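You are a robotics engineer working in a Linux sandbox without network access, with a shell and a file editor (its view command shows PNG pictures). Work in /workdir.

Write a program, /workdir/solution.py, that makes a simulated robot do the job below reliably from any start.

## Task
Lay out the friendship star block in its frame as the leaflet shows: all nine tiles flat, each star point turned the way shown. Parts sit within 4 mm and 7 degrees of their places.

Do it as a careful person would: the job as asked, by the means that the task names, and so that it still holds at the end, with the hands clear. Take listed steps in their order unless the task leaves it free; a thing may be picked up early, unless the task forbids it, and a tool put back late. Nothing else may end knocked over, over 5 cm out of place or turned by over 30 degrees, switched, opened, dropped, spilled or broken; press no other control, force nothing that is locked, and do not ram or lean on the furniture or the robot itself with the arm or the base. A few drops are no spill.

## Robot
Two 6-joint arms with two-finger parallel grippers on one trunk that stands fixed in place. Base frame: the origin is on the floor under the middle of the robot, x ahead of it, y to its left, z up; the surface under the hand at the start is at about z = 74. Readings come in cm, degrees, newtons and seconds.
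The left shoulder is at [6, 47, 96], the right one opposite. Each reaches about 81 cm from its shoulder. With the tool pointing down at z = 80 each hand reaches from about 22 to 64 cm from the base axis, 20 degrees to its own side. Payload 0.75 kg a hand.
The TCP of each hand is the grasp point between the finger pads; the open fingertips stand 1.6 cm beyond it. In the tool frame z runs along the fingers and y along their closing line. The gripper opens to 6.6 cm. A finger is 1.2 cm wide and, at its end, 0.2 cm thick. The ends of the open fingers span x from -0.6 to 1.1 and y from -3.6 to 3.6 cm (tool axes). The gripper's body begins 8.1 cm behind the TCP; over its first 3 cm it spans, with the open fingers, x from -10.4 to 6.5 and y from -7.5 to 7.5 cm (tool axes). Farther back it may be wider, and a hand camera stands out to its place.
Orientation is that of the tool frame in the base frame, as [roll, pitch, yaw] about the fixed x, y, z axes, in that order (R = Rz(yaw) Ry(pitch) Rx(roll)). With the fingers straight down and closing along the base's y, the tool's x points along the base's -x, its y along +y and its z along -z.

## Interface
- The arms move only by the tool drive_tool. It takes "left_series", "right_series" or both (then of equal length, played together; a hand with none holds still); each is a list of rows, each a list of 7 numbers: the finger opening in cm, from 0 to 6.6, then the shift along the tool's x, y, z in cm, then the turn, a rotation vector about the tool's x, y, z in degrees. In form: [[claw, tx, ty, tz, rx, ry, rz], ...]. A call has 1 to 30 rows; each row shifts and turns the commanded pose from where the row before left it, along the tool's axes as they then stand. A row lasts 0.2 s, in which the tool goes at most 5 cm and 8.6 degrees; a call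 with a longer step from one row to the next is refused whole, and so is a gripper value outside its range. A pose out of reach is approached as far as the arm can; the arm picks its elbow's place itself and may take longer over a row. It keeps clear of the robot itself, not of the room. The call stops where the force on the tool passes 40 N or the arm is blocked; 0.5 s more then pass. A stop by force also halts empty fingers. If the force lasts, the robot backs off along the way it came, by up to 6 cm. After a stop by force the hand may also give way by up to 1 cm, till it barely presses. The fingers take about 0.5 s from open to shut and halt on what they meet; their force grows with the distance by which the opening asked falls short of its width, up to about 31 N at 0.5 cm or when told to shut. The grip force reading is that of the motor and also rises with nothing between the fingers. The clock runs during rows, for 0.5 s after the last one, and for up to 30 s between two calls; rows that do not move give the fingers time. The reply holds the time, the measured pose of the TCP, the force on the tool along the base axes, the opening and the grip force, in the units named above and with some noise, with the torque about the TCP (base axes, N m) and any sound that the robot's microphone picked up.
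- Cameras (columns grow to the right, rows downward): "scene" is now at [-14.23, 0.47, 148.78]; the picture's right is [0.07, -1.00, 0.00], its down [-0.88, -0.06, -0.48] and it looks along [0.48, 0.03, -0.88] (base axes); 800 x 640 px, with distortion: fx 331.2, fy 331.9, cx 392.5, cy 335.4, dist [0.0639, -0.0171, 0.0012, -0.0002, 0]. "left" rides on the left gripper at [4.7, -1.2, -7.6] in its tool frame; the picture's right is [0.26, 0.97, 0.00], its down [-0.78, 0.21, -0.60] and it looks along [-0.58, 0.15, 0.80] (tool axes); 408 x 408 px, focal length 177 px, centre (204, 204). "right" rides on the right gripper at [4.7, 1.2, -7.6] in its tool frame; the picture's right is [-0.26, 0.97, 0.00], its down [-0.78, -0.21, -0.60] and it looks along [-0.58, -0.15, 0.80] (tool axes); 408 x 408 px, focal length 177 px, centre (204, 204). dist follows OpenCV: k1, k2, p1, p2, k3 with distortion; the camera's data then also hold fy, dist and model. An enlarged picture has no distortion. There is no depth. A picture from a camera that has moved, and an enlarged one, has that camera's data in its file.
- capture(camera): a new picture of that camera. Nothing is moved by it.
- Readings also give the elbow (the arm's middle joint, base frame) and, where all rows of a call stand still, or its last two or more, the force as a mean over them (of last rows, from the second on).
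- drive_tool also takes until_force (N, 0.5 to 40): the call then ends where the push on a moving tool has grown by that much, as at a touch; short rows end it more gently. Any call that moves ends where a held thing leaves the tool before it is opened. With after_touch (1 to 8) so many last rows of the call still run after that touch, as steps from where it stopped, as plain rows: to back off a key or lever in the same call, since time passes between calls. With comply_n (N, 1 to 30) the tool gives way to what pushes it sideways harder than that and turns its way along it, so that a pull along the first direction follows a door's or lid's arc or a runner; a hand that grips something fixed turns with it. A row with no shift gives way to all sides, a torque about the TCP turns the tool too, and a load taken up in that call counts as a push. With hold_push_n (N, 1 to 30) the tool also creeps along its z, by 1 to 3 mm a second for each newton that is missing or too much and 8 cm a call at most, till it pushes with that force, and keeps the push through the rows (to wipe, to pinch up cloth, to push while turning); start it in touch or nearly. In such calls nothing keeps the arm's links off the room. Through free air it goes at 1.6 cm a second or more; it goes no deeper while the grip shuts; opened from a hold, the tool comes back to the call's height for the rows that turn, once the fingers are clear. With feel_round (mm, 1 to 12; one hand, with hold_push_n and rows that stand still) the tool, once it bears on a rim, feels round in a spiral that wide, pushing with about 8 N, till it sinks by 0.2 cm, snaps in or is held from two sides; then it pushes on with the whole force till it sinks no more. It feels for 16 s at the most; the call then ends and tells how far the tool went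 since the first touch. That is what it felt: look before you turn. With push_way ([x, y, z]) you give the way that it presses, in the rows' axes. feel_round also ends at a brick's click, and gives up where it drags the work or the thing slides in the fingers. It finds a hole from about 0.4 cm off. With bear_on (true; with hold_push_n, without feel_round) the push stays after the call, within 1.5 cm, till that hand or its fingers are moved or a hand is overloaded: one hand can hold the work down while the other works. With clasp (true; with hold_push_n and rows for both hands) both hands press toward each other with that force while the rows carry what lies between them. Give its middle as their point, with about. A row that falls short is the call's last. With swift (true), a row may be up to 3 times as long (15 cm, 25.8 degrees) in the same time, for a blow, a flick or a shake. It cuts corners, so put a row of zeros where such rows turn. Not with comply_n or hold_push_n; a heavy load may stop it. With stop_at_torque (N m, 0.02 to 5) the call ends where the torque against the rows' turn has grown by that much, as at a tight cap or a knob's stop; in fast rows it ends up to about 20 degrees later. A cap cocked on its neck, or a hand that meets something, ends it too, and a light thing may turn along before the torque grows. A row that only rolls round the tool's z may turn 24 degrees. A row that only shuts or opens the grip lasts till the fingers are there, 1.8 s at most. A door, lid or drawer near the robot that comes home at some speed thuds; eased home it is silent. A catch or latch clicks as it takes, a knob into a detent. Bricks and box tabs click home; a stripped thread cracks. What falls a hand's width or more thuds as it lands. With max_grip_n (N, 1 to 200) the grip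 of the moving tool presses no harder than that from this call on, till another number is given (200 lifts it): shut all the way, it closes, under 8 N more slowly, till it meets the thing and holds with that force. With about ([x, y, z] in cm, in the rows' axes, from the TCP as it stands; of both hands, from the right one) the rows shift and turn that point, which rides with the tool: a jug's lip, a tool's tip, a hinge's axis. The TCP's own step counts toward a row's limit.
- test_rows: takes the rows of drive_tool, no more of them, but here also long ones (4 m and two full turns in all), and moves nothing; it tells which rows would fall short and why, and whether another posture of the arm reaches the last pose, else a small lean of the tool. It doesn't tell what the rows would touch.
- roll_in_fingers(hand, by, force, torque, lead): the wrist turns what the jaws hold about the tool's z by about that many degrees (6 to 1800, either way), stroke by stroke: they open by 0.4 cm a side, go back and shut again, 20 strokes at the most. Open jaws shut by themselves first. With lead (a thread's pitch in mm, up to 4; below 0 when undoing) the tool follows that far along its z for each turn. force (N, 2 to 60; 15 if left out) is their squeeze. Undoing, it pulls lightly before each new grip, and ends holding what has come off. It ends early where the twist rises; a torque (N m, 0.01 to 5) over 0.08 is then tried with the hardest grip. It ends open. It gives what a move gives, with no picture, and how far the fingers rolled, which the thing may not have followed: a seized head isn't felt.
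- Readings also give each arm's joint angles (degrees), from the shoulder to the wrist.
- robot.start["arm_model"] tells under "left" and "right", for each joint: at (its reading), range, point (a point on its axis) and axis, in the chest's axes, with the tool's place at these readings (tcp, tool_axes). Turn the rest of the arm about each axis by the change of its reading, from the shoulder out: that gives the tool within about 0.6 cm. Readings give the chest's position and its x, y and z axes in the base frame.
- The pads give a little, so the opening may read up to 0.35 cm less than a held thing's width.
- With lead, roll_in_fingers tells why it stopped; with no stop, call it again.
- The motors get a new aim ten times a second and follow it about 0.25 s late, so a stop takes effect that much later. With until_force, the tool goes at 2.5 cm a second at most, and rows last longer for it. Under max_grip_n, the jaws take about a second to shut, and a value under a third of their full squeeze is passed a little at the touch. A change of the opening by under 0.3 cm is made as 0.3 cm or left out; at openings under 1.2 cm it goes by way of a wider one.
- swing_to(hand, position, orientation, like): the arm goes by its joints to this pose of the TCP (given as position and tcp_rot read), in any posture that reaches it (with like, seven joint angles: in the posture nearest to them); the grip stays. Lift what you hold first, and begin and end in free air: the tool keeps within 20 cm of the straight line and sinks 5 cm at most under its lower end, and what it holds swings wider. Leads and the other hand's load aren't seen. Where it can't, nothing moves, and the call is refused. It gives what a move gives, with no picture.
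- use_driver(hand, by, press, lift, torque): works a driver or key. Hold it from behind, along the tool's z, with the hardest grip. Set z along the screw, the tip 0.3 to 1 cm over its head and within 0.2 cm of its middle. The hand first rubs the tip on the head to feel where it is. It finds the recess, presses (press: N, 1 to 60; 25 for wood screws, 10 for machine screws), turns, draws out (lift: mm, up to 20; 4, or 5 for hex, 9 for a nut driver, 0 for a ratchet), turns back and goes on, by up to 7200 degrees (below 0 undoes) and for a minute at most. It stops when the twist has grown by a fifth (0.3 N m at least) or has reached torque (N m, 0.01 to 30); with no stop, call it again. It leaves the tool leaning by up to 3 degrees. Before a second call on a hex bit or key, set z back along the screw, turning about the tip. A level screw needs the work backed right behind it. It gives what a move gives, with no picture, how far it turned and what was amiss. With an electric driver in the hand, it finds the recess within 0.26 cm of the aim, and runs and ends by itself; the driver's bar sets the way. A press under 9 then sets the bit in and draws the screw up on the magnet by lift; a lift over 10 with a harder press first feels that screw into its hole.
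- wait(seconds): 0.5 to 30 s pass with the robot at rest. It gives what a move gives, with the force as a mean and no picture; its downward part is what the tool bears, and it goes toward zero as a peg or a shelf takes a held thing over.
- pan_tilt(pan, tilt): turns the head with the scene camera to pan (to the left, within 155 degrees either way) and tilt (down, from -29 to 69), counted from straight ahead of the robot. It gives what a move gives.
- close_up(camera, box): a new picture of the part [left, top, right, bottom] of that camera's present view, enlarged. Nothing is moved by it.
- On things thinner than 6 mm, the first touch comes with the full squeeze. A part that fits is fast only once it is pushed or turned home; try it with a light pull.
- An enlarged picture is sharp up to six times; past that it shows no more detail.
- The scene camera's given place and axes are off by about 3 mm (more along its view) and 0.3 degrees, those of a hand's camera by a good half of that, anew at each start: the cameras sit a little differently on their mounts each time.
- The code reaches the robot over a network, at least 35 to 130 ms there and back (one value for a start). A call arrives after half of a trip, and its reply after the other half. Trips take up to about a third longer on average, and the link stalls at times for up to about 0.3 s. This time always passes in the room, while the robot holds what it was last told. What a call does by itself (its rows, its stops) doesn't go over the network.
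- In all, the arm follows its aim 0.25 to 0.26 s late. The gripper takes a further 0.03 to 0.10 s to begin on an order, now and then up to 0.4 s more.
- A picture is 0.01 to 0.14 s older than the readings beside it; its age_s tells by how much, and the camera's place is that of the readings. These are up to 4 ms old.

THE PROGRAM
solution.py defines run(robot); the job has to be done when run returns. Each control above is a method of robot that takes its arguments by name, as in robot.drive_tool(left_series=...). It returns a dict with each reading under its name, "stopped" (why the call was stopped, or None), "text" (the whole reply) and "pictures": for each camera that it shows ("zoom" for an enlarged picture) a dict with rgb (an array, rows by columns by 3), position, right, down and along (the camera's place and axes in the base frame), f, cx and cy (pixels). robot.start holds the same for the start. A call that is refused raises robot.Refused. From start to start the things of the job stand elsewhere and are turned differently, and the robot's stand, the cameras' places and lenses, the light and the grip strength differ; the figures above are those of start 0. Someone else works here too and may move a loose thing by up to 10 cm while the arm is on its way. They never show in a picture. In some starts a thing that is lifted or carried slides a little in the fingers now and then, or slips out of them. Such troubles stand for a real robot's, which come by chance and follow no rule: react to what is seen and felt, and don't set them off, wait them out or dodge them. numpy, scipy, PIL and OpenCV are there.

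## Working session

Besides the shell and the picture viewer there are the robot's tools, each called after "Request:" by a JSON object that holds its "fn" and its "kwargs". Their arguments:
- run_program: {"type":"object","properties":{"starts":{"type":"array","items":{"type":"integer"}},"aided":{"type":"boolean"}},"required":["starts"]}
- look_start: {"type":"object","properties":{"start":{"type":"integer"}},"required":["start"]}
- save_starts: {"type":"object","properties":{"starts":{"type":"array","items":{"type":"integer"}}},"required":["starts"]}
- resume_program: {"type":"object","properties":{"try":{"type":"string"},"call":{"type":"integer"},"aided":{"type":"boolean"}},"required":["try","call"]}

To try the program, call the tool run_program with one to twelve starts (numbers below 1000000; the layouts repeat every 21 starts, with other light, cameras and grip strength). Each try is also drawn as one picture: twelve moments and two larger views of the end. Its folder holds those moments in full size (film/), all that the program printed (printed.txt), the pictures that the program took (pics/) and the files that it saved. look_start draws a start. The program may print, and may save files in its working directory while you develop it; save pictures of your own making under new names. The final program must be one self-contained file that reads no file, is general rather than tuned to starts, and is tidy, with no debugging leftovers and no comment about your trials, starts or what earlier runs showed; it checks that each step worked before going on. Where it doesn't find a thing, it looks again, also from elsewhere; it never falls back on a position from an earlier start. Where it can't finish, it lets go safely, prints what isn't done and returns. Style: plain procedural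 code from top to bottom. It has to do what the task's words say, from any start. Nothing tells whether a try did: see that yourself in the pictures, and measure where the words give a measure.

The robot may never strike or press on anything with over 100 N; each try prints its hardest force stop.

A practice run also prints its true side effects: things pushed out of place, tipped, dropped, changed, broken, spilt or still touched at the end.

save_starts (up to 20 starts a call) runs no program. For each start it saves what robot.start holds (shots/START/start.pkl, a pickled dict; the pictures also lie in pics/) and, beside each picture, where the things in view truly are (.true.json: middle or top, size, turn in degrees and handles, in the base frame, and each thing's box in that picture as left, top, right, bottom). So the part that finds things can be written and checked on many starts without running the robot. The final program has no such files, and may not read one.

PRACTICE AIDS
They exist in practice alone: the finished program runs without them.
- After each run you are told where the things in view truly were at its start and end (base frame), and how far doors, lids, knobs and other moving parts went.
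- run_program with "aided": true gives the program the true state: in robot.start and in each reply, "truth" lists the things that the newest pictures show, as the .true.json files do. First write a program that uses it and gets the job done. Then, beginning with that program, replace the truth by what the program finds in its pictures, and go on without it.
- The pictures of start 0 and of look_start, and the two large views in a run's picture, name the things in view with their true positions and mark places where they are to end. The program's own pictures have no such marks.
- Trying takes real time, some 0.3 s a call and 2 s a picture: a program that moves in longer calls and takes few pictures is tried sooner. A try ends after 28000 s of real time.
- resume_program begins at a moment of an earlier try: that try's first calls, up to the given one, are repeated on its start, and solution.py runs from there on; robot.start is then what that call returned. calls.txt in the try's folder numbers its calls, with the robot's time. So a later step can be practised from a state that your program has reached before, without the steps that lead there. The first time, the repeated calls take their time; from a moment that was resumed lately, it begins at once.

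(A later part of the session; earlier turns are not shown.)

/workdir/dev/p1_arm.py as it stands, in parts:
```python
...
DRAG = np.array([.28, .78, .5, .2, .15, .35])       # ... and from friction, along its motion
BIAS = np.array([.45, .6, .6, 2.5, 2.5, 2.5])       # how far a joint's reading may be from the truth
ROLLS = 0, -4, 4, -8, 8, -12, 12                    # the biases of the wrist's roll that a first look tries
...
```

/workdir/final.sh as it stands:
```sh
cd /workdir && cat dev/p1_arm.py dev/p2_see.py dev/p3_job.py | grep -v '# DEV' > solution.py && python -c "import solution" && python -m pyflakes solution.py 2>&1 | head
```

```bash
cd /workdir && sed -n 760,1190p solution.py
```

```text
def free_spot(job, tile, arms, frames):
    """The nearest roomy place on the table that these arms reach from straight above, or None."""
    spots = np.mgrid[27:62, -56:57, 0:1].reshape(3, -1).T + (TABLE + THICK) * UP
    room = gap_to_frames(frames, spots) - 4.6
    for other in job['tiles']:
        if other is not tile:
            room = np.minimum(room, norm((spots - other['pose'][0])[:, :2]) - 7.8)
    for arm in arms:
        room = np.where((reach(arm, spots) < REACH - 1.5) & (reach(arm, spots) > 28), room, -1)
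    cost = np.where(room > 0, norm(spots - tile['pose'][0]) - 8 * np.minimum(room, 2.5), np.inf)
    return spots[cost.argmin()] if room.max() > 0 else None


def route(job, arm, goal):
    """Poses on a short way to a goal that takes the held tile round the other tiles rather than over them."""
    points = np.mgrid[29:64:3, -48:49:3].reshape(2, -1).T
    points = np.vstack([tool(arm)[0][:2], goal[0][:2], points[reach(arm, points) < REACH - 2]])
    ways = points - points[:, None]
    cost = norm(ways) + 3
    for tile in job['untouched']:
        offset = tile['pose'][0][:2] - points[:, None]
        along = np.clip((offset * ways).sum(-1) / (norm(ways) ** 2 + 1e-9), 0, 1)
        cost += 4 * np.maximum(6.5 - norm(offset - along[..., None] * ways), 0) ** 2
    onward = dijkstra(cost, indices=1, return_predecessors=True)[1]
    poses, k = [], onward[0]
    while k != 1:
        pose = at_height(points[k], CARRY), spin(bearing(arm, points[k]) - bearing(arm, goal[0])) @ goal[1]
        poses += [pose] * reachable(arm, holding(arm, pose))
        k = onward[k]
    return poses + [goal]


def workable(arm, frame, slack):
    """Whether the arm reaches all places in the frame, and the place where tiles change hands is clear of it."""
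    corners = (PACKED * np.array([[1, 1, 0], [1, -1, 0], [-1, 1, 0], [-1, -1, 0]])) @ frame[1].T + frame[0]
    handover = np.array([28, -4 * arm['side'], TABLE])
    return (reach(arm, corners).max() < REACH - 1.5 + slack and gap_to_frames([frame], handover) > 6.5 - slack
            and frame[0][0] > 36 - 2 * slack)


def frame_path(job, arm):
    """Poses along a short way for the frame to a workable place, and the tiles that are in this way."""
    p, R = job['frame']
    yaw, end_yaw = yaw_of(R), np.clip(yaw_of(R), -15, 15)
    on_table = [t for t in job['tiles'] if t['rest'] == 'table']
    best = np.inf, None, None
    for x in range(36, 56):
        for y in range(8, 28):
            goal = np.array([x, y * arm['side'], TABLE])
            if workable(arm, (goal, spin(end_yaw)), 0):
                path = [(p + (goal - p) * k, spin(yaw + (end_yaw - yaw) * k)) for k in np.linspace(0, 1, 7)]
                blocking = [t for t in on_table if gap_to_frames(path[1:], t['pose'][0]) < 4]
                cost = norm(goal - p) + 2 * len(blocking)
                if cost < best[0]:
                    best = cost, path, blocking
    return best[1:]


# ---------------------------------------------------------------- handling

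def raised(pose, by):
    return pose[0] + by * UP, pose[1]


def lower(robot, arm, pose, sideways, upright):
    """Come down to a pose, with halts that show how the arm sags there; after a miss in free air, come down anew."""
    aim = pose[0]
    for attempt in range(4):
        trim = arm['trim']
        move(robot, arm, [(aim + 1.8 * UP, pose[1])], 1.5 if attempt else .8)
        if not attempt:
            trim = arm['trim'] = trim - .7 * np.clip(tool(arm)[0][2] - aim[2] - 1.8, -.4, .4)
        move(robot, arm, [(aim + .15 * UP, pose[1])], .8)
        miss = tool(arm)[0] - pose[0]
        blocked = miss[2] > .7 and (attempt or norm(miss[:2]) < .3)
        for _ in range(3):
            if upright / 2 < miss[2] < .7 and norm(miss[:2]) < sideways + .1 and not blocked:
                sink(robot, arm, .8 * miss[2])
                height, miss = miss[2], tool(arm)[0] - pose[0]
                blocked = miss[2] > max(.35, height - .07)
        if norm(miss[:2]) < sideways + attempt / 15 and abs(miss[2]) < upright + attempt / 20:
            return
        if blocked:
            break
        aim = aim - np.clip(.4 * miss, -.3, .3) * [1, 1, 0]
        arm['trim'] = trim - .6 * np.clip(miss[2], -.3, .3)
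    arm['trim'] = 0
    raise Trouble('the hand does not come down where it should')


def doubt(job, arm, thing):
    """The hand camera misses a thing: start anew, unless the scene camera has now shown it twice at this place."""
    arm['bias'] = arm['proven']
    if norm(thing['pose'][0] - job['missed']) > .7:
        job['missed'] = thing['pose'][0]
        raise Trouble('the %s is not where it was seen' % thing['kind'])


def approach(robot, job, arm, thing, hold, height, opening):
    """Bring the fingertips over a pose on a thing and look at the thing, from other places too if it isn't seen."""
    seen, before = False, thing['pose'][0]
    for shift in LOOK_FROM:
        p, R = raised(compose(thing['pose'], hold), height)
        move(robot, arm, [(p + (0 if seen else spin(bearing(arm, p)) @ shift), R)], opening=opening)
        seen = see(arm, look(robot, arm), thing) or seen
        (p, R), (tip, now) = compose(thing['pose'], hold), tool(arm)
        if seen and norm((p - tip)[:2]) < 1.2 and norm(turn_vector(now.T @ R)) < 3 or not reachable(arm, (p, R), 12):
            break
    if not seen:
        doubt(job, arm, thing)
    job['shift'] = job['shift'] + np.clip(.5 * (thing['pose'][0] - before), -.6, .6) * [1, 1, 0]
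    if not reachable(arm, (p, R), 12):
        raise Trouble('the %s lies farther off than it seemed' % thing['kind'])
    return p, R


def take(robot, job, arm, thing, hold, width, upright):
    """Come down on a thing and shut the fingers."""
    pose = approach(robot, job, arm, thing, hold, 4.5, OPEN)
    move(robot, arm, [raised(pose, 3.2)], 1)
    lower(robot, arm, pose, .4, upright)
    grip(robot, arm, 0)
    if abs(arm['width'] - width) > .35:
        raise Trouble('the fingers missed the %s' % thing['kind'])


def pick(robot, job, arm, tile, hold, upright):
    """Take a tile and lift it; it squares itself up between the fingers."""
    job['untouched'] = [t for t in job['tiles'] if t is not tile]
    take(robot, job, arm, tile, hold, TILE - .1, upright)
    p, R = relative(tool(arm), tile['pose'])
    across = R[:, abs(R[1]).argmax()]
    arm.update(taken_at=tile['pose'][0], spots_tried=0)
    arm['held'] = p * [1, 0, 1], turn(np.degrees(np.cross(across, [0, np.sign(across[1]), 0]))) @ R
    carry(robot, arm, [(at_height(tile['pose'][0], CARRY), compose(tool(arm), arm['held'])[1])], 1.5)


def holding(arm, pose):
    """The pose of the fingertips that gives the held tile this pose."""
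    return compose(pose, relative(arm['held'], (np.zeros(3), np.eye(3))))


def carry(robot, arm, poses, step=3):
    """Take the held tile through these poses, and check that it is still held."""
    move(robot, arm, [holding(arm, pose) for pose in poses], step)
    if abs(arm['width'] - TILE) > .45:
        raise Trouble('the tile has left the fingers')


def release(robot, arm, opening):
    """Open the fingers and lift the hand straight up."""
    grip(robot, arm, opening)
    arm['held'] = None
    tip, R = tool(arm)
    move(robot, arm, [(at_height(tip, max(tip[2], CARRY) + 1), R)], 1.5)


def set_down(robot, job, arm, spot):
    """Put the held tile flat on a spot, turned no more than the arm needs.

    The spot counts as taken from here on, so that another one is chosen if something stops the tile above it."""
    arm['spots_tried'] += 1
    tip, R = tool(arm)
    now = compose((tip, R), arm['held'])
    yaw = yaw_of(now[1]) + bearing(arm, spot) - bearing(arm, tip)
    for extra in sorted(range(-180, 180, 15), key=abs):
        pose = spot, spin(yaw + extra)
        if reachable(arm, holding(arm, pose)) and reachable(arm, holding(arm, raised(pose, 3))):
            break
    else:
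        raise Trouble('the free spot is out of reach')
    carry(robot, arm, [(at_height(now[0], CARRY), now[1])] + route(job, arm, (at_height(spot, CARRY), pose[1])))
    job['tiles'] = job['tiles'] + [dict(pose=pose)]
    lower(robot, arm, holding(arm, raised(pose, .6)), 1, .5)
    carry(robot, arm, [raised(pose, -.1)], .8)
    release(robot, arm, OPEN)


def shift_tile(robot, job, wanted, frames, spot=None):
    """Move a tile to a spot, or else to a free one clear of these frames. If it is hemmed in, move a neighbour."""
    for tile in sorted(job['tiles'], key=lambda t: norm(t['pose'][0] - wanted['pose'][0])):
        p, R = tile['pose']
        covered = ground(job, square(2.2, 0).reshape(-1, 3) @ R.T + p, tile, 0).max() > p[2] + 1
        if tile is not wanted and (covered or norm(p - wanted['pose'][0]) > 9):
            continue
        preferred = job['arm'] if spot is None and reach(job['arm'], p) < REACH else None
        for arm in sorted(job['arms'], key=lambda a: reach(a, p) - 8 * (a is preferred)):
            options = grips(arm, job, tile, tile_handles(), FIRM, STYLES)
            goal = spot if tile is wanted and spot is not None else free_spot(job, tile, [arm], frames)
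            if options and goal is not None:
                pick(robot, job, arm, tile, options[0][1], .25)
                return set_down(robot, job, arm, goal)
    raise Trouble('a %s tile cannot be gripped' % wanted['kind'])


def pull_frame(robot, job, arm, path):
    """Pinch the frame's rim and slide it along the path."""
    frame = frame_of(job)
    for _, hold in grips(arm, job, frame, rim_handles(), .68, STYLES[:-3]):
        if all(reachable(arm, compose(pose, hold)) for pose in path):
            break
    else:
        raise Trouble("the frame's rim cannot be gripped")
    stood, job['untouched'] = job['frame'][0] - job['shift'], []
    take(robot, job, arm, frame, hold, OUTER - INNER, .18)
    if job['home'] is None:
        job['home'] = stood
    move(robot, arm, [compose(path[-1], relative(frame['pose'], tool(arm)))], .7)
    release(robot, arm, arm['width'] + 1.5)


def push(robot, job, arm, start, way, opening, upright):
    """Lower the fingertips, side by side, at a point, and move them along a way; both are in the frame's axes."""
    frame = frame_of(job)
    outward = spin(bearing(arm, frame['pose'][0] + frame['pose'][1] @ start) - job['yaw'])
    for lean in range(0, 30, 4):
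        R = turn(outward @ [0, -lean, 0]) @ down(np.degrees(np.arctan2(way[1], way[0])))
        tip = start + UP * np.sin(np.radians(lean)) * (1 + opening / 3)
        if all(reachable(arm, compose(frame['pose'], (p, R))) for p in (tip, tip + way)):
            break
    else:
        raise Trouble('the place to push at is out of reach')
    lower(robot, arm, approach(robot, job, arm, frame, (tip, R), 6, opening), .5, upright)
    move(robot, arm, [compose(frame['pose'], (tip + way, R))], .4)
    tip = local(frame['pose'], tool(arm)[0]) - .8 * way / norm(way)
    move(robot, arm, [compose(frame['pose'], (tip + up * UP, R)) for up in (.3, 6)], 1)


def push_frame_back(robot, job, arm):
    """Push the frame at the middle of one side toward where it stood."""
    way = local(job['frame'], job['home'] + job['shift'])
    axis = 1 if abs(way[1]) > 2 else 0
    ahead = np.eye(3)[axis] * np.sign(way[axis])
    job['untouched'] = []
    push(robot, job, arm, .6 * UP - ahead * (OUTER + 1.8), ahead * (min(abs(way[axis]), 11) + 2.3), OPEN, .3)


def nudge_for(job, tile, slot):
    """Where and how to push a tile that lies beside its slot or rides on the rim, or None if it lies otherwise."""
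    p, R = relative(job['frame'], tile['pose'])
    if tile['rest'] == 'floor' and belongs(job['frame'], tile, slot, 4):
        way = slot['at'] - p
        axis = abs(way[:2]).argmax()
        ahead = np.eye(3)[axis] * np.sign(way[axis])
        return at_height(p - ahead * (TILE / 2 + 1.7), RIM + .2), ahead * (abs(way[axis]) + 1.4)
    axis = np.argmax(-R[:2, 2] * np.sign(p[:2]) * (abs(p[:2]) > PACKED - .6))
    ahead = -np.eye(3)[axis] * np.sign(p[axis])
    if R[:, 2] @ ahead > .04 and PACKED - .6 < abs(p[axis]) < PACKED + 2.5 and abs(wrap(yaw_of(R), 90)) < 12:
        return at_height(p - ahead * (TILE / 2 + 1.7), RIM + .35), ahead * (abs(p[axis]) - PACKED + 2.1)


# ---------------------------------------------------------------- laying the block

def make_slots(arm, twist):
    """The nine places in the leaflet's order, far row first, each row from the arm's side on."""
    return [dict(index=np.array([i, j]), at=TILE * np.array([1 - i, (1 - j) * arm['side'], 0]),
                 kind=KINDS[(i != 1) + (j != 1)],
                 yaw=90 * round(np.arctan2((1 - j) * arm['side'], 1 - i) / np.pi * 2) + 135 * twist - 45)
            for i in range(3) for j in range(3)]


def belongs(frame, tile, slot, within):
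    """Whether a tile is of a slot's kind, is turned as the slot asks and lies near it."""
    p, R = relative(frame, tile['pose'])
    return (tile['kind'] == slot['kind'] and abs(p - slot['at'])[:2].max() < within
            and abs(wrap(yaw_of(R) - slot['yaw'], 360 if slot['kind'] == 'point' else 90)) < 12)


def choose_grip(arm, job, tile, slot):
    """A shallow grip from straight above and the tile's yaw in the frame, such that the wrist reaches both."""
    options = []
    for cost, hold in grips(arm, job, tile, tile_handles()[::3], DEPTH, STYLES[:1]):
        for yaw in [slot['yaw']] if slot['kind'] == 'point' else range(0, 360, 90):
            there = compose(compose(job['frame'], (slot['at'] + 3 * UP, spin(yaw))), hold)
            if reachable(arm, there):
                options.append((cost + abs(wrap(yaw_of(there[1] @ down(0)) - job['yaw'])) / 90, hold, yaw))
    return min(options, key=lambda option: option[0])[1:] if options else None


def lay(robot, job, arm, tile, slot, slots, hold, yaw):
    """Lay a tile: come down clear of its neighbours, slide it against them just over the rim, and let it in.

    Places here count toward the far side and toward the arm's side; heights are those over the frame's floor."""
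    inward = np.array([1, arm['side']])
    snug = PACKED - TILE * slot['index']
    aim = snug + np.array([-.35, .1, .35])[slot['index']]
    high, low = np.minimum(aim + .55 * (slot['index'] == 0), snug), np.full(2, -np.inf)
    closing, hemmed = abs(spin(yaw) @ hold[1])[:2, 1].argmax(), False
    for other in slots:
        apart = other['index'] - slot['index']
        if other['tile'] is not None and abs(apart).max() == 1:
            at = local(job['frame'], other['tile']['pose'][0])[:2] * inward
            high = np.where(apart == -1, np.minimum(high, at - TILE), high)
            low = np.where((apart == 1) & (apart[::-1] == 0), at + TILE, low)
            hemmed |= apart[1 - closing] == 0
    entry = np.maximum(high - .6, (high + low) / 2)
    frame = frame_of(job)

    def pose(at, height):
        return compose(frame['pose'], (np.r_[at * inward, FLOOR + THICK + height], spin(yaw)))

    def check(ways):
        view = look(robot, arm)
        return see_held(arm, view), see(arm, view, frame, ways)

    pick(robot, job, arm, tile, hold, .16)
    frame['tiles'] = job['untouched']
    seen = np.zeros(2, bool)
    for at, height in (np.minimum(entry, [0, .7 * entry[1]]), 5.5), (.6 * entry, 5.5), ([-4, 0], 7), ([0, 0], 7):
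        carry(robot, arm, route(job, arm, pose(at, height)))
        seen |= check(min)
        if seen.all():
            break
    if not seen[1]:
        doubt(job, arm, frame)
    for _ in range(3):
        depth = -arm['held'][0][2]
        clear = max(depth + .25, .92)
        carry(robot, arm, [pose(entry, 3.8)], 1.5)
        lower(robot, arm, holding(arm, pose(entry, clear + .1)), .35, .22)
        carry(robot, arm, [pose(aim, clear), pose(aim, depth + .12 if hemmed else max(depth - .7, 0))], .25)
        check(max)
        p = local(frame['pose'], compose(tool(arm), arm['held'])[0])
        off = p[:2] * inward - snug
        short, over = off < np.where(slot['index'] == 2, -.4, -.8), (off > .1) & (slot['index'] == 0)
        if not (short | over).any():
            return release(robot, arm, TILE + .6)
        aim = aim + .25 * short - .25 * over
        carry(robot, arm, [pose(entry, clear + .3)], .5)
    raise Trouble('the tile does not slide into its place')


def next_step(robot, job):
    """Do the one thing that the table calls for. Returns True when nothing is left to do."""
    frame, tiles = job['frame'], job['tiles']
    if not any(t['rest'] == 'floor' for t in tiles) or job['arm'] is None:
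        job['arm'] = min(job['arms'], key=lambda a: reach(a, frame[0]))
    arm = job['arm']
    slots = make_slots(arm, job['twist'])
    for slot in slots:
        slot['tile'] = next((t for t in tiles if t['rest'] == 'floor' and belongs(frame, t, slot, 1.6)), None)
    empty = [slot for slot in slots if slot['tile'] is None]
    loose = [t for t in tiles if all(t is not slot['tile'] for slot in slots)]
    job['laid'] = 9 - len(empty)
    if not empty:
        if job['home'] is None or norm(frame[0] - job['home'] - job['shift']) < 3:
            return True
        return push_frame_back(robot, job, arm)
    for tile in loose:
        nudge = nudge_for(job, tile, empty[0])
        if nudge and job['nudges'] < 3:
            job['nudges'] += 1
            return push(robot, job, arm, *nudge, 2.5, .18)
    job['nudges'] = 0
    astray = [t for t in loose if t['rest'] != 'table']
    if astray:
        return shift_tile(robot, job, max(astray, key=lambda t: t['pose'][0][2]), [frame])
    if not workable(arm, frame, 1.2):
        path, blocking = frame_path(job, arm)
        if blocking:
            return shift_tile(robot, job, blocking[0], path)
        return pull_frame(robot, job, arm, path)
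    for tile in loose:
        if min(reach(a, tile['pose'][0]) for a in job['arms']) > REACH:
            return shift_tile(robot, job, tile, [frame])
    fitting = sorted((t for t in loose if t['kind'] == empty[0]['kind']), key=lambda t: reach(arm, t['pose'][0]))
    near = [t for t in fitting if reach(arm, t['pose'][0]) <= REACH]
    for tile in reversed(near):
        choice = choose_grip(arm, job, tile, empty[0])
        if choice:
            return lay(robot, job, arm, tile, empty[0], slots, *choice)
    if near:
        return shift_tile(robot, job, near[0], [frame])
    spot = free_spot(job, fitting[0], job['arms'], [frame])
    if spot is not None:
        return shift_tile(robot, job, fitting[0], [frame], spot)
    handover = np.array([28, -4 * arm['side'], TABLE]), np.eye(3)
    blocking = min(loose, key=lambda t: (t is fitting[0], norm(t['pose'][0] - handover[0])))
    return shift_tile(robot, job, blocking, [frame, handover])


def let_go(robot, job, arm):
    """After a trouble: put a held tile on a free spot, or else open the fingers, and lift the hand."""
    if arm['held'] is not None and abs(arm['width'] - TILE) < .45 and arm['spots_tried'] < 2:
        spot = free_spot(job, dict(pose=compose(tool(arm), arm['held'])), [arm], [job['frame']])
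        set_down(robot, job, arm, arm['taken_at'] if spot is None else spot)
    elif tool(arm)[0][2] < CARRY or arm['held'] is not None:
        release(robot, arm, min(arm['width'] + 1, OPEN))


def run(robot):
    """Clear the view, survey the table and do one step, till a survey shows the job done.

    Of the job's state, arm is the arm that lays, home is where the frame stood before it was slid into reach, shift
    is how the hands see things less how the scene camera does, and untouched are the tiles that the last step left."""
    job = dict(arms=[make_arm(robot.start, hand) for hand in ('left', 'right')], arm=None, twist=None, home=None,
               yaw=0, shift=np.zeros(3), missed=np.zeros(3), untouched=[], laid=0, nudges=0)
    done, troubles = False, 0
    for _ in range(STEPS):
        try:
            for arm in job['arms']:
                let_go(robot, job, arm)
                park(robot, arm)
            job['twist'] = job['twist'] or read_leaflet(robot, job)
            survey(robot, job)
            done = next_step(robot, job)
            for arm in job['arms']:
                arm['proven'] = arm['bias']
        except (Trouble, robot.Refused) as trouble:
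            print('Trouble:', trouble)
            troubles += 1
            for arm in job['arms']:
                arm.update(bias=arm['proven'], cov=np.diag(BIAS) ** 2)
        if done or troubles > TROUBLES:
            break
    for arm in job['arms']:
        try:
            let_go(robot, job, arm)
            park(robot, arm)
        except (Trouble, robot.Refused) as trouble:
            print('The %s hand is not parked: %s' % (arm['hand'], trouble))
    if done:
        print('The block is laid: all nine tiles lie flat in the frame as the leaflet shows.')
    elif job['laid'] == 9:
        print('Not done: the block is laid, but the frame is not back where it stood.')
    else:
        print('Not done: %d of the nine tiles are not in their places.' % (9 - job['laid']))
```

```bash
cd /workdir && sed -i "s/# how far a joint's reading may be from the truth/# how far a joint's reading may be from its real angle/" dev/p1_arm.py && sh final.sh 2>/dev/null; awk 'length>120' solution.py; grep -n "DEV\|LOG\|dbg\|dev_\|truth\|open(" solution.py; cp solution.py dev/final_v3.py; md5sum solution.py; cat dev/endcheck.py; ls tmp | tail -20
```

```text
python3.13: No module named pyflakes
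c96a726cab32bec91a5a74228ffafe33  solution.py
import sys, re, numpy as np
for line in open(sys.argv[1]):
    name, rest = line.split(':', 1)
    v = np.array([[float(x) for x in part.split()] for part in rest.split(';')])
    f, tiles = v[0], v[1:]
    yaw = (f[3] + 45) % 90 - 45
    c, s = np.cos(np.radians(yaw)), np.sin(np.radians(yaw))
    loc = (tiles[:, :2] - f[:2]) @ np.array([[c, -s], [s, c]])
    idx = np.round(loc / 5.08)
    off = np.linalg.norm(loc - 5.08 * idx, axis=1)
    kinds = abs(idx).sum(1)
    ang = (tiles[:, 3] - yaw + 45) % 90 - 45
    pts = [((tiles[k, 3] - yaw - np.degrees(np.arctan2(idx[k, 1], idx[k, 0])) + 180) % 360 - 180).round() for k in (1, 3, 5, 7)]
    print(name, 'kinds ok', kinds.tolist() == [2, 1, 2, 1, 0, 1, 2, 1, 2], 'distinct', len({tuple(i) for i in idx + 0}) == 9,
          'max off %.1f mm' % (10 * off.max()), 'max turn %.0f' % abs(ang).max(), 'z', set(tiles[:, 2].tolist()), 'points', np.array(pts))
a.png
b.png
cal.pkl
end026.txt
f1.png
f3.png
f9.png
m0.png
m12.png
m18.png
m6.png
reach.py
truth.txt
```

Request:
{"fn": "run_program", "kwargs": {"starts": [7000,7001,7002,7003,7004,7005,7006,7007,7008,7009,7010,7011]}}

```text
start 7000: the program ran to its end; ended at 618 s after 424 calls; force stops 0; side effects: none; picture: runs/032_start7000/film.png
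truly, at the start (base frame, cm): block frame middle [35.7, -7.1, 74.8], turned 89.0 degrees; corner tile middle [30.7, 22.3, 74.8], turned -119.0 degrees; star point tile middle [63.1, 6.5, 74.8], turned 130.0 degrees; corner tile middle [72.2, -34.4, 74.8], turned 95.0 degrees; star point tile middle [52.7, -17.8, 74.8], turned 43.0 degrees; centre tile middle [61.9, -11.0, 74.8], turned 121.0 degrees; star point tile middle [31.2, -25.8, 74.8], turned -103.0 degrees; corner tile middle [53.5, -27.3, 74.8], turned -142.0 degrees; star point tile middle [45.3, 24.6, 74.8], turned -147.0 degrees; corner tile middle [54.5, 10.3, 74.8], turned -110.0 degrees
truly, at the end (base frame, cm): block frame middle [37.2, -7.5, 74.8], turned 91.0 degrees; corner tile middle [32.3, -12.8, 75.6], turned -179.0 degrees; star point tile middle [32.2, -7.7, 75.6], turned 91.0 degrees; corner tile middle [42.5, -12.6, 75.6], turned 91.0 degrees; star point tile middle [42.4, -7.6, 75.6], turned -89.0 degrees; centre tile middle [37.3, -7.6, 75.6], turned 91.0 degrees; star point tile middle [37.4, -12.7, 75.6], turned -179.0 degrees; corner tile middle [42.2, -2.4, 75.6], turned -178.0 degrees; star point tile middle [37.1, -2.5, 75.6], turned 2.0 degrees; corner tile middle [32.0, -2.6, 75.6], turned -178.0 degrees
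Trouble: the hand does not come down where it should
Trouble: the hand does not come down where it should
Trouble: the hand does not come down where it should
The block is laid: all nine tiles lie flat in the frame as the leaflet shows.

start 7001: the program ran to its end; ended at 564 s after 388 calls; force stops 0; side effects: none; picture: runs/032_start7001/film.png
truly, at the start (base frame, cm): block frame middle [40.9, -6.8, 74.8], turned -12.0 degrees; corner tile middle [62.7, 24.7, 74.8], turned 117.0 degrees; star point tile middle [66.3, -39.5, 74.8], turned -89.0 degrees; corner tile middle [55.5, -34.4, 74.8], turned 167.0 degrees; star point tile middle [27.1, 9.8, 74.8], turned 89.0 degrees; centre tile middle [42.2, 12.4, 74.8], turned -91.0 degrees; star point tile middle [27.0, -29.7, 74.8], turned 103.0 degrees; corner tile middle [58.5, -23.0, 74.8], turned 80.0 degrees; star point tile middle [49.1, 23.0, 74.8], turned 12.0 degrees; corner tile middle [59.9, 9.6, 74.8], turned -26.0 degrees; star block leaflet middle [80.7, -9.4, 87.3], turned -88.0 degrees
truly, at the end (base frame, cm): block frame middle [42.6, -7.4, 74.8], turned -12.0 degrees; corner tile middle [38.7, -1.5, 75.6], turned -12.0 degrees; star point tile middle [47.7, -8.6, 75.6], turned -102.0 degrees; corner tile middle [48.8, -3.6, 75.6], turned 169.0 degrees; star point tile middle [43.7, -2.5, 75.6], turned -11.0 degrees; centre tile middle [42.7, -7.5, 75.6], turned 168.0 degrees; star point tile middle [41.7, -12.5, 75.6], turned 168.0 degrees; corner tile middle [46.6, -13.6, 75.6], turned 78.0 degrees; star point tile middle [37.8, -6.5, 75.6], turned 78.0 degrees; corner tile middle [36.7, -11.4, 75.6], turned -102.0 degrees
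Trouble: the fingers missed the frame
The block is laid: all nine tiles lie flat in the frame as the leaflet shows.

start 7002: the program ran to its end; ended at 625 s after 423 calls; force stops 0; side effects: none; picture: runs/032_start7002/film.png
truly, at the start (base frame, cm): block frame middle [43.3, -1.6, 74.8], turned -178.0 degrees; corner tile middle [53.1, 25.2, 74.8], turned 78.0 degrees; star point tile middle [33.1, -20.8, 74.8], turned -157.0 degrees; corner tile middle [67.1, -29.1, 74.8], turned 180.0 degrees; star point tile middle [70.5, 23.0, 74.8], turned -56.0 degrees; centre tile middle [60.1, 10.3, 74.8], turned -109.0 degrees; star point tile middle [44.2, -34.3, 74.8], turned 91.0 degrees; corner tile middle [58.2, -18.7, 74.8], turned -152.0 degrees; star point tile middle [36.6, 19.1, 74.8], turned -109.0 degrees; corner tile middle [61.7, -1.0, 74.8], turned -139.0 degrees
truly, at the end (base frame, cm): block frame middle [40.6, -2.3, 74.8], turned -177.0 degrees; corner tile middle [35.2, 2.4, 75.6], turned 4.0 degrees; star point tile middle [41.0, -7.5, 75.6], turned -177.0 degrees; corner tile middle [45.5, 3.0, 75.6], turned -177.0 degrees; star point tile middle [35.6, -2.7, 75.6], turned 94.0 degrees; centre tile middle [40.7, -2.4, 75.6], turned -177.0 degrees; star point tile middle [45.8, -2.1, 75.6], turned -87.0 degrees; corner tile middle [46.1, -7.2, 75.6], turned -177.0 degrees; star point tile middle [40.4, 2.7, 75.6], turned 4.0 degrees; corner tile middle [35.9, -7.8, 75.6], turned -176.0 degrees
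Trouble: a move was stopped: stopped in row 1 (right hand): the held thing left the tool; the commanded pose is now the measured one
The block is laid: all nine tiles lie flat in the frame as the leaflet shows.

start 7003: the program ran to its end; ended at 566 s after 404 calls; force stops 0; side effects: none; picture: runs/032_start7003/film.png
truly, at the start (base frame, cm): block frame middle [53.1, -5.8, 74.8], turned -83.0 degrees; corner tile middle [35.6, 11.7, 74.8], turned -123.0 degrees; star point tile middle [56.6, -42.2, 74.8], turned -64.0 degrees; corner tile middle [51.7, -32.1, 74.8], turned 17.0 degrees; star point tile middle [45.0, 17.5, 74.8], turned -138.0 degrees; centre tile middle [56.6, 16.3, 74.8], turned -19.0 degrees; star point tile middle [31.5, -18.7, 74.8], turned -158.0 degrees; corner tile middle [66.1, -32.4, 74.8], turned 177.0 degrees; star point tile middle [40.6, 34.5, 74.8], turned -164.0 degrees; corner tile middle [65.8, 26.7, 74.8], turned -85.0 degrees; star block leaflet middle [80.2, -6.4, 87.3], turned -93.0 degrees
truly, at the end (base frame, cm): block frame middle [52.8, -5.2, 74.8], turned -82.0 degrees; corner tile middle [48.4, -11.1, 75.6], turned -172.0 degrees; star point tile middle [57.8, -4.6, 75.6], turned -82.0 degrees; corner tile middle [57.0, 0.4, 75.6], turned 9.0 degrees; star point tile middle [52.0, -0.3, 75.6], turned 9.0 degrees; centre tile middle [52.8, -5.4, 75.6], turned -82.0 degrees; star point tile middle [53.4, -10.4, 75.6], turned -172.0 degrees; corner tile middle [58.5, -9.7, 75.6], turned -172.0 degrees; star point tile middle [47.7, -6.1, 75.6], turned 98.0 degrees; corner tile middle [46.9, -1.1, 75.6], turned -172.0 degrees
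Trouble: the fingers missed the corner
The block is laid: all nine tiles lie flat in the frame as the leaflet shows.

start 7004: the program ran to its end; ended at 675 s after 446 calls; force stops 0; side effects: none; picture: runs/032_start7004/film.png
truly, at the start (base frame, cm): block frame middle [54.9, 2.2, 74.8], turned -93.0 degrees; corner tile middle [54.4, 34.5, 74.8], turned 89.0 degrees; star point tile middle [56.1, -31.5, 74.8], turned -55.0 degrees; corner tile middle [46.7, -29.7, 74.8], turned 121.0 degrees; star point tile middle [50.0, 23.6, 74.8], turned 104.0 degrees; centre tile middle [31.5, 1.9, 74.8], turned -175.0 degrees; star point tile middle [44.0, -17.9, 74.8], turned 2.0 degrees; corner tile middle [52.6, -18.6, 74.8], turned 17.0 degrees; star point tile middle [35.1, 10.6, 74.8], turned 103.0 degrees; corner tile middle [59.8, 19.4, 74.8], turned 113.0 degrees
truly, at the end (base frame, cm): block frame middle [55.0, 0.9, 74.8], turned -96.0 degrees; corner tile middle [59.4, -4.5, 75.6], turned 84.0 degrees; star point tile middle [49.9, 1.6, 75.6], turned 84.0 degrees; corner tile middle [49.3, -3.5, 75.6], turned 174.0 degrees; star point tile middle [60.0, 0.6, 75.6], turned -96.0 degrees; centre tile middle [54.9, 1.1, 75.6], turned -96.0 degrees; star point tile middle [54.4, -4.0, 75.6], turned 174.0 degrees; corner tile middle [50.3, 6.6, 75.6], turned 84.0 degrees; star point tile middle [55.3, 6.1, 75.6], turned -6.0 degrees; corner tile middle [60.4, 5.7, 75.6], turned 174.0 degrees
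Trouble: a move was stopped: stopped in row 13 (left hand): the held thing left the tool; the commanded pose is now the measured one
Trouble: a move was stopped: stopped in row 3 (left hand): the held thing left the tool; the commanded pose is now the measured one
Trouble: a move was stopped: stopped in row 6 (left hand): the held thing left the tool; the commanded pose is now the measured one
The block is laid: all nine tiles lie flat in the frame as the leaflet shows.

start 7005: the program ran to its end; ended at 573 s after 394 calls; force stops 0; side effects: none; picture: runs/032_start7005/film.png
truly, at the start (base frame, cm): block frame middle [39.8, -7.4, 74.8], turned -172.0 degrees; corner tile middle [50.0, 26.6, 74.8], turned 30.0 degrees; star point tile middle [33.7, -30.0, 74.8], turned 11.0 degrees; corner tile middle [60.2, -13.5, 74.8], turned -94.0 degrees; star point tile middle [57.8, 5.5, 74.8], turned 37.0 degrees; centre tile middle [54.1, 17.7, 74.8], turned -112.0 degrees; star point tile middle [41.8, -32.5, 74.8], turned -137.0 degrees; corner tile middle [68.0, -37.3, 74.8], turned 173.0 degrees; star point tile middle [34.8, 28.1, 74.8], turned 63.0 degrees; corner tile middle [64.6, 20.3, 74.8], turned 81.0 degrees
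truly, at the end (base frame, cm): block frame middle [39.4, -7.7, 74.8], turned -172.0 degrees; corner tile middle [35.1, -13.5, 75.6], turned -82.0 degrees; star point tile middle [40.2, -12.8, 75.6], turned -172.0 degrees; corner tile middle [45.2, -12.1, 75.6], turned -82.0 degrees; star point tile middle [38.8, -2.7, 75.6], turned 9.0 degrees; centre tile middle [39.5, -7.8, 75.6], turned -172.0 degrees; star point tile middle [44.6, -7.1, 75.6], turned -82.0 degrees; corner tile middle [43.8, -2.0, 75.6], turned -172.0 degrees; star point tile middle [34.5, -8.4, 75.6], turned 98.0 degrees; corner tile middle [33.7, -3.4, 75.6], turned 8.0 degrees
Trouble: the point is not where it was seen
The block is laid: all nine tiles lie flat in the frame as the leaflet shows.

start 7006: the program ran to its end; ended at 616 s after 426 calls; force stops 0; side effects: none; picture: runs/032_start7006/film.png
truly, at the start (base frame, cm): block frame middle [57.4, -0.8, 74.8], turned -88.0 degrees; corner tile middle [32.1, 29.8, 74.8], turned -110.0 degrees; star point tile middle [42.7, -25.1, 74.8], turned 100.0 degrees; corner tile middle [54.1, -26.5, 74.8], turned -114.0 degrees; star point tile middle [29.8, -5.4, 74.8], turned 141.0 degrees; centre tile middle [60.2, 22.9, 74.8], turned 11.0 degrees; star point tile middle [65.7, -19.6, 74.8], turned 0.0 degrees; corner tile middle [48.1, -40.8, 74.8], turned -178.0 degrees; star point tile middle [37.4, 11.2, 74.8], turned -71.0 degrees; corner tile middle [62.7, 31.9, 74.8], turned 57.0 degrees
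truly, at the end (base frame, cm): block frame middle [56.7, 1.4, 74.8], turned -81.0 degrees; corner tile middle [52.4, -4.5, 75.6], turned -171.0 degrees; star point tile middle [55.9, 6.3, 75.6], turned 9.0 degrees; corner tile middle [62.4, -3.0, 75.6], turned -171.0 degrees; star point tile middle [57.4, -3.7, 75.6], turned -171.0 degrees; centre tile middle [56.6, 1.3, 75.6], turned -81.0 degrees; star point tile middle [61.7, 2.0, 75.6], turned -81.0 degrees; corner tile middle [60.9, 7.1, 75.6], turned -171.0 degrees; star point tile middle [51.6, 0.5, 75.6], turned 99.0 degrees; corner tile middle [50.9, 5.6, 75.6], turned -81.0 degrees
Trouble: the point is not where it was seen
The block is laid: all nine tiles lie flat in the frame as the leaflet shows.

start 7007: the program ran to its end; ended at 602 s after 408 calls; force stops 0; side effects: none; picture: runs/032_start7007/film.png
truly, at the start (base frame, cm): block frame middle [53.6, -8.7, 74.8], turned 1.0 degrees; corner tile middle [37.9, 12.7, 74.8], turned 8.0 degrees; star point tile middle [32.6, -15.4, 74.8], turned 20.0 degrees; corner tile middle [29.1, -32.0, 74.8], turned -104.0 degrees; star point tile middle [39.1, 29.6, 74.8], turned 11.0 degrees; centre tile middle [47.8, 30.9, 74.8], turned 61.0 degrees; star point tile middle [57.7, -24.9, 74.8], turned -135.0 degrees; corner tile middle [45.8, -37.8, 74.8], turned 115.0 degrees; star point tile middle [61.0, 8.7, 74.8], turned 57.0 degrees; corner tile middle [63.3, 24.3, 74.8], turned -111.0 degrees
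truly, at the end (base frame, cm): block frame middle [52.9, -8.0, 74.8], turned 1.0 degrees; corner tile middle [47.9, -13.3, 75.6], turned -89.0 degrees; star point tile middle [52.9, -13.3, 75.6], turned -179.0 degrees; corner tile middle [57.8, -3.0, 75.6], turned -178.0 degrees; star point tile middle [47.8, -8.3, 75.6], turned 91.0 degrees; centre tile middle [52.9, -8.2, 75.6], turned 1.0 degrees; star point tile middle [58.0, -8.1, 75.6], turned -89.0 degrees; corner tile middle [58.0, -13.2, 75.6], turned 91.0 degrees; star point tile middle [52.7, -3.0, 75.6], turned 2.0 degrees; corner tile middle [47.6, -3.2, 75.6], turned -179.0 degrees
Trouble: the fingers missed the point
The block is laid: all nine tiles lie flat in the frame as the leaflet shows.

start 7008: the program ran to its end; ended at 583 s after 405 calls; force stops 0; side effects: none; picture: runs/032_start7008/film.png
truly, at the start (base frame, cm): block frame middle [60.7, -4.6, 74.8], turned 91.0 degrees; corner tile middle [67.5, 12.3, 74.8], turned 103.0 degrees; star point tile middle [44.5, -18.5, 74.8], turned -1.0 degrees; corner tile middle [50.9, -33.1, 74.8], turned 61.0 degrees; star point tile middle [51.2, 24.1, 74.8], turned -43.0 degrees; centre tile middle [35.3, -6.1, 74.8], turned 74.0 degrees; star point tile middle [29.5, -34.7, 74.8], turned 78.0 degrees; corner tile middle [61.0, -26.7, 74.8], turned -20.0 degrees; star point tile middle [44.0, 34.5, 74.8], turned 76.0 degrees; corner tile middle [64.5, 25.3, 74.8], turned 120.0 degrees
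truly, at the end (base frame, cm): block frame middle [51.1, -7.2, 74.8], turned 93.0 degrees; corner tile middle [46.3, -12.7, 75.6], turned 3.0 degrees; star point tile middle [56.2, -7.1, 75.6], turned -87.0 degrees; corner tile middle [55.8, -1.9, 75.6], turned 4.0 degrees; star point tile middle [50.7, -2.2, 75.6], turned 4.0 degrees; centre tile middle [51.1, -7.3, 75.6], turned 3.0 degrees; star point tile middle [51.4, -12.4, 75.6], turned -177.0 degrees; corner tile middle [56.5, -12.1, 75.6], turned 3.0 degrees; star point tile middle [46.1, -7.6, 75.6], turned 93.0 degrees; corner tile middle [45.6, -2.5, 75.6], turned 3.0 degrees
Trouble: the hand does not come down where it should
The block is laid: all nine tiles lie flat in the frame as the leaflet shows.

start 7009: the program ran to its end; ended at 635 s after 424 calls; force stops 0; side effects: none; picture: runs/032_start7009/film.png
truly, at the start (base frame, cm): block frame middle [50.7, -4.5, 74.8], turned -13.0 degrees; corner tile middle [59.7, 25.8, 74.8], turned 168.0 degrees; star point tile middle [36.7, -27.7, 74.8], turned -157.0 degrees; corner tile middle [52.9, -26.8, 74.8], turned -90.0 degrees; star point tile middle [40.9, 14.6, 74.8], turned -159.0 degrees; centre tile middle [49.9, 20.1, 74.8], turned -43.0 degrees; star point tile middle [62.4, -24.9, 74.8], turned 87.0 degrees; corner tile middle [45.6, -36.8, 74.8], turned -40.0 degrees; star point tile middle [51.1, 33.7, 74.8], turned -78.0 degrees; corner tile middle [71.1, 24.6, 74.8], turned -71.0 degrees
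truly, at the end (base frame, cm): block frame middle [49.9, -4.1, 74.8], turned -11.0 degrees; corner tile middle [44.0, -8.3, 75.6], turned -11.0 degrees; star point tile middle [49.0, -9.2, 75.6], turned 169.0 degrees; corner tile middle [54.0, -10.1, 75.6], turned -101.0 degrees; star point tile middle [50.8, 0.8, 75.6], turned -10.0 degrees; centre tile middle [50.0, -4.2, 75.6], turned 169.0 degrees; star point tile middle [55.0, -5.1, 75.6], turned -101.0 degrees; corner tile middle [55.8, -0.1, 75.6], turned -100.0 degrees; star point tile middle [44.9, -3.3, 75.6], turned 79.0 degrees; corner tile middle [45.7, 1.8, 75.6], turned 169.0 degrees
Trouble: a move was stopped: stopped in row 2 (right hand): the held thing left the tool; the commanded pose is now the measured one
Trouble: a move was stopped: stopped in row 6 (right hand): the held thing left the tool; the commanded pose is now the measured one
The block is laid: all nine tiles lie flat in the frame as the leaflet shows.

start 7010: the program ran to its end; ended at 609 s after 435 calls; force stops 0; side effects: none; picture: runs/032_start7010/film.png
truly, at the start (base frame, cm): block frame middle [57.9, -14.8, 74.8], turned 88.0 degrees; corner tile middle [33.2, 11.2, 74.8], turned 123.0 degrees; star point tile middle [33.2, -29.2, 74.8], turned 33.0 degrees; corner tile middle [56.6, -39.6, 74.8], turned 40.0 degrees; star point tile middle [40.1, -8.9, 74.8], turned -104.0 degrees; centre tile middle [47.0, 26.7, 74.8], turned -16.0 degrees; star point tile middle [43.6, -35.1, 74.8], turned 119.0 degrees; corner tile middle [47.7, -48.3, 74.8], turned 141.0 degrees; star point tile middle [56.1, 15.1, 74.8], turned 59.0 degrees; corner tile middle [67.3, 10.5, 74.8], turned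 14.0 degrees; star block leaflet middle [81.9, -17.3, 87.3], turned -90.0 degrees
truly, at the end (base frame, cm): block frame middle [57.7, -14.0, 74.8], turned 87.0 degrees; corner tile middle [52.3, -18.9, 75.6], turned 87.0 degrees; star point tile middle [57.9, -9.0, 75.6], turned -3.0 degrees; corner tile middle [62.5, -19.5, 75.6], turned -3.0 degrees; star point tile middle [62.8, -14.4, 75.6], turned -93.0 degrees; centre tile middle [57.7, -14.1, 75.6], turned -93.0 degrees; star point tile middle [57.4, -19.2, 75.6], turned 177.0 degrees; corner tile middle [63.0, -9.3, 75.6], turned 177.0 degrees; star point tile middle [52.6, -13.8, 75.6], turned 87.0 degrees; corner tile middle [52.8, -8.8, 75.6], turned -93.0 degrees
Trouble: a move was stopped: stopped in row 6 (right hand): the held thing left the tool; the commanded pose is now the measured one
Trouble: a move was stopped: stopped in row 8 (right hand): the held thing left the tool; the commanded pose is now the measured one
The block is laid: all nine tiles lie flat in the frame as the leaflet shows.

start 7011: the program ran to its end; ended at 552 s after 378 calls; force stops 0; side effects: none; picture: runs/032_start7011/film.png
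truly, at the start (base frame, cm): block frame middle [57.4, -8.2, 74.8], turned -94.0 degrees; corner tile middle [52.8, 13.5, 74.8], turned 135.0 degrees; star point tile middle [46.3, -36.8, 74.8], turned -121.0 degrees; corner tile middle [58.5, -38.9, 74.8], turned -162.0 degrees; star point tile middle [44.0, 16.9, 74.8], turned 41.0 degrees; centre tile middle [39.0, 1.9, 74.8], turned -39.0 degrees; star point tile middle [64.6, -26.6, 74.8], turned -177.0 degrees; corner tile middle [34.3, -12.2, 74.8], turned -12.0 degrees; star point tile middle [46.0, 29.7, 74.8], turned -30.0 degrees; corner tile middle [61.5, 12.5, 74.8], turned -27.0 degrees
truly, at the end (base frame, cm): block frame middle [56.7, -8.4, 74.8], turned -91.0 degrees; corner tile middle [51.4, -13.5, 75.6], turned 89.0 degrees; star point tile middle [56.5, -13.6, 75.6], turned 179.0 degrees; corner tile middle [61.6, -13.7, 75.6], turned 179.0 degrees; star point tile middle [56.7, -3.4, 75.6], turned -1.0 degrees; centre tile middle [56.6, -8.5, 75.6], turned -91.0 degrees; star point tile middle [61.7, -8.6, 75.6], turned -91.0 degrees; corner tile middle [61.8, -3.5, 75.6], turned -91.0 degrees; star point tile middle [51.6, -8.4, 75.6], turned 89.0 degrees; corner tile middle [51.6, -3.3, 75.6], turned -91.0 degrees
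The block is laid: all nine tiles lie flat in the frame as the leaflet shows.
```

```bash
cd /workdir && md5sum solution.py && cat > tmp/end032.txt <<'EOF'
7000: 37.2 -7.5 74.8 91; 32.3 -12.8 75.6 -179; 32.2 -7.7 75.6 91; 42.5 -12.6 75.6 91; 42.4 -7.6 75.6 -89; 37.3 -7.6 75.6 91; 37.4 -12.7 75.6 -179; 42.2 -2.4 75.6 -178; 37.1 -2.5 75.6 2; 32.0 -2.6 75.6 -178
7001: 42.6 -7.4 74.8 -12; 38.7 -1.5 75.6 -12; 47.7 -8.6 75.6 -102; 48.8 -3.6 75.6 169; 43.7 -2.5 75.6 -11; 42.7 -7.5 75.6 168; 41.7 -12.5 75.6 168; 46.6 -13.6 75.6 78; 37.8 -6.5 75.6 78; 36.7 -11.4 75.6 -102
7002: 40.6 -2.3 74.8 -177; 35.2 2.4 75.6 4; 41.0 -7.5 75.6 -177; 45.5 3.0 75.6 -177; 35.6 -2.7 75.6 94; 40.7 -2.4 75.6 -177; 45.8 -2.1 75.6 -87; 46.1 -7.2 75.6 -177; 40.4 2.7 75.6 4; 35.9 -7.8 75.6 -176
7003: 52.8 -5.2 74.8 -82; 48.4 -11.1 75.6 -172; 57.8 -4.6 75.6 -82; 57.0 0.4 75.6 9; 52.0 -0.3 75.6 9; 52.8 -5.4 75.6 -82; 53.4 -10.4 75.6 -172; 58.5 -9.7 75.6 -172; 47.7 -6.1 75.6 98; 46.9 -1.1 75.6 -172
7004: 55.0 0.9 74.8 -96; 59.4 -4.5 75.6 84; 49.9 1.6 75.6 84; 49.3 -3.5 75.6 174; 60.0 0.6 75.6 -96; 54.9 1.1 75.6 -96; 54.4 -4.0 75.6 174; 50.3 6.6 75.6 84; 55.3 6.1 75.6 -6; 60.4 5.7 75.6 174
7005: 39.4 -7.7 74.8 -172; 35.1 -13.5 75.6 -82; 40.2 -12.8 75.6 -172; 45.2 -12.1 75.6 -82; 38.8 -2.7 75.6 9; 39.5 -7.8 75.6 -172; 44.6 -7.1 75.6 -82; 43.8 -2.0 75.6 -172; 34.5 -8.4 75.6 98; 33.7 -3.4 75.6 8
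7006: 56.7 1.4 74.8 -81; 52.4 -4.5 75.6 -171; 55.9 6.3 75.6 9; 62.4 -3.0 75.6 -171; 57.4 -3.7 75.6 -171; 56.6 1.3 75.6 -81; 61.7 2.0 75.6 -81; 60.9 7.1 75.6 -171; 51.6 0.5 75.6 99; 50.9 5.6 75.6 -81
7007: 52.9 -8.0 74.8 1; 47.9 -13.3 75.6 -89; 52.9 -13.3 75.6 -179; 57.8 -3.0 75.6 -178; 47.8 -8.3 75.6 91; 52.9 -8.2 75.6 1; 58.0 -8.1 75.6 -89; 58.0 -13.2 75.6 91; 52.7 -3.0 75.6 2; 47.6 -3.2 75.6 -179
7008: 51.1 -7.2 74.8 93; 46.3 -12.7 75.6 3; 56.2 -7.1 75.6 -87; 55.8 -1.9 75.6 4; 50.7 -2.2 75.6 4; 51.1 -7.3 75.6 3; 51.4 -12.4 75.6 -177; 56.5 -12.1 75.6 3; 46.1 -7.6 75.6 93; 45.6 -2.5 75.6 3
7009: 49.9 -4.1 74.8 -11; 44.0 -8.3 75.6 -11; 49.0 -9.2 75.6 169; 54.0 -10.1 75.6 -101; 50.8 0.8 75.6 -10; 50.0 -4.2 75.6 169; 55.0 -5.1 75.6 -101; 55.8 -0.1 75.6 -100; 44.9 -3.3 75.6 79; 45.7 1.8 75.6 169
7010: 57.7 -14.0 74.8 87; 52.3 -18.9 75.6 87; 57.9 -9.0 75.6 -3; 62.5 -19.5 75.6 -3; 62.8 -14.4 75.6 -93; 57.7 -14.1 75.6 -93; 57.4 -19.2 75.6 177; 63.0 -9.3 75.6 177; 52.6 -13.8 75.6 87; 52.8 -8.8 75.6 -93
7011: 56.7 -8.4 74.8 -91; 51.4 -13.5 75.6 89; 56.5 -13.6 75.6 179; 61.6 -13.7 75.6 179; 56.7 -3.4 75.6 -1; 56.6 -8.5 75.6 -91; 61.7 -8.6 75.6 -91; 61.8 -3.5 75.6 -91; 51.6 -8.4 75.6 89; 51.6 -3.3 75.6 -91
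EOF
python dev/endcheck.py tmp/end032.txt; ls runs/032_start7008 runs/032_start7008/film; ls runs/032_start7008/pics | head -30; head -45 runs/032_start7008/calls.txt | cut -c1-150
```

```text
c96a726cab32bec91a5a74228ffafe33  solution.py
7000 kinds ok True distinct True max off 2.2 mm max turn 1 z {75.6} points [-90. -90. -90. -89.]
7001 kinds ok True distinct True max off 2.3 mm max turn 1 z {75.6} points [-90. -89. -90. -90.]
7002 kinds ok True distinct True max off 1.9 mm max turn 1 z {75.6} points [-90. -89. -90. -89.]
7003 kinds ok True distinct True max off 2.8 mm max turn 1 z {75.6} points [-90. -89. -90. -90.]
7004 kinds ok True distinct True max off 3.3 mm max turn 0 z {75.6} points [-90. -90. -90. -90.]
7005 kinds ok True distinct True max off 2.0 mm max turn 1 z {75.6} points [-90. -89. -90. -90.]
7006 kinds ok True distinct True max off 2.1 mm max turn 0 z {75.6} points [-90. -90. -90. -90.]
7007 kinds ok True distinct True max off 2.4 mm max turn 1 z {75.6} points [-90. -90. -90. -89.]
7008 kinds ok True distinct True max off 1.9 mm max turn 1 z {75.6} points [-90. -89. -90. -90.]
7009 kinds ok True distinct True max off 1.9 mm max turn 1 z {75.6} points [-90. -89. -90. -90.]
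7010 kinds ok True distinct True max off 1.7 mm max turn 0 z {75.6} points [-90. -90. -90. -90.]
7011 kinds ok True distinct True max off 1.7 mm max turn 0 z {75.6} points [-90. -90. -90. -90.]
runs/032_start7008:
calls.txt
film
film.png
pics
printed.txt
solution.py

runs/032_start7008/film:
00_0s.png
01_17s.png
02_55s.png
03_79s.png
04_101s.png
05_127s.png
06_180s.png
07_228s.png
08_286s.png
09_359s.png
10_499s.png
11_583s.png
000_left.json
000_left.png
000_right.json
000_right.png
000_scene.json
000_scene.png
005_scene.json
005_scene.png
006_zoom.json
006_zoom.png
007_zoom.json
007_zoom.png
008_zoom.json
008_zoom.png
011_right.json
011_right.png
013_right.json
013_right.png
031_zoom.json
031_zoom.png
032_zoom.json
032_zoom.png
035_right.json
035_right.png
052_zoom.json
052_zoom.png
053_zoom.json
053_zoom.png
056_right.json
056_right.png
1 2.0 s swing_to
2 4.1 s swing_to
3 5.3 s pan_tilt
4 5.4 s capture
5 5.6 s close_up
6 5.7 s close_up
7 6.4 s close_up
8 12.0 s drive_tool
9 12.1 s capture
10 13.2 s drive_tool
11 13.2 s capture
12 14.3 s drive_tool
13 15.3 s drive_tool
14 16.3 s drive_tool
15 17.1 s drive_tool
16 18.5 s drive_tool
17 19.7 s drive_tool
18 21.2 s drive_tool
19 22.5 s drive_tool
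20 23.7 s drive_tool
21 24.5 s drive_tool
22 25.9 s drive_tool
23 27.5 s drive_tool
24 31.3 s drive_tool
25 32.1 s swing_to
26 32.2 s close_up
27 32.9 s close_up
28 38.0 s drive_tool
29 38.1 s capture
30 39.2 s drive_tool
31 40.2 s drive_tool
32 41.2 s drive_tool
33 42.6 s drive_tool
34 43.8 s drive_tool
35 45.8 s drive_tool
36 47.0 s drive_tool
37 48.4 s drive_tool
38 49.4 s drive_tool
39 50.8 s drive_tool
40 52.4 s drive_tool
41 54.8 s drive_tool
42 55.6 s swing_to
43 55.7 s close_up
44 56.4 s close_up
45 62.0 s drive_tool
```

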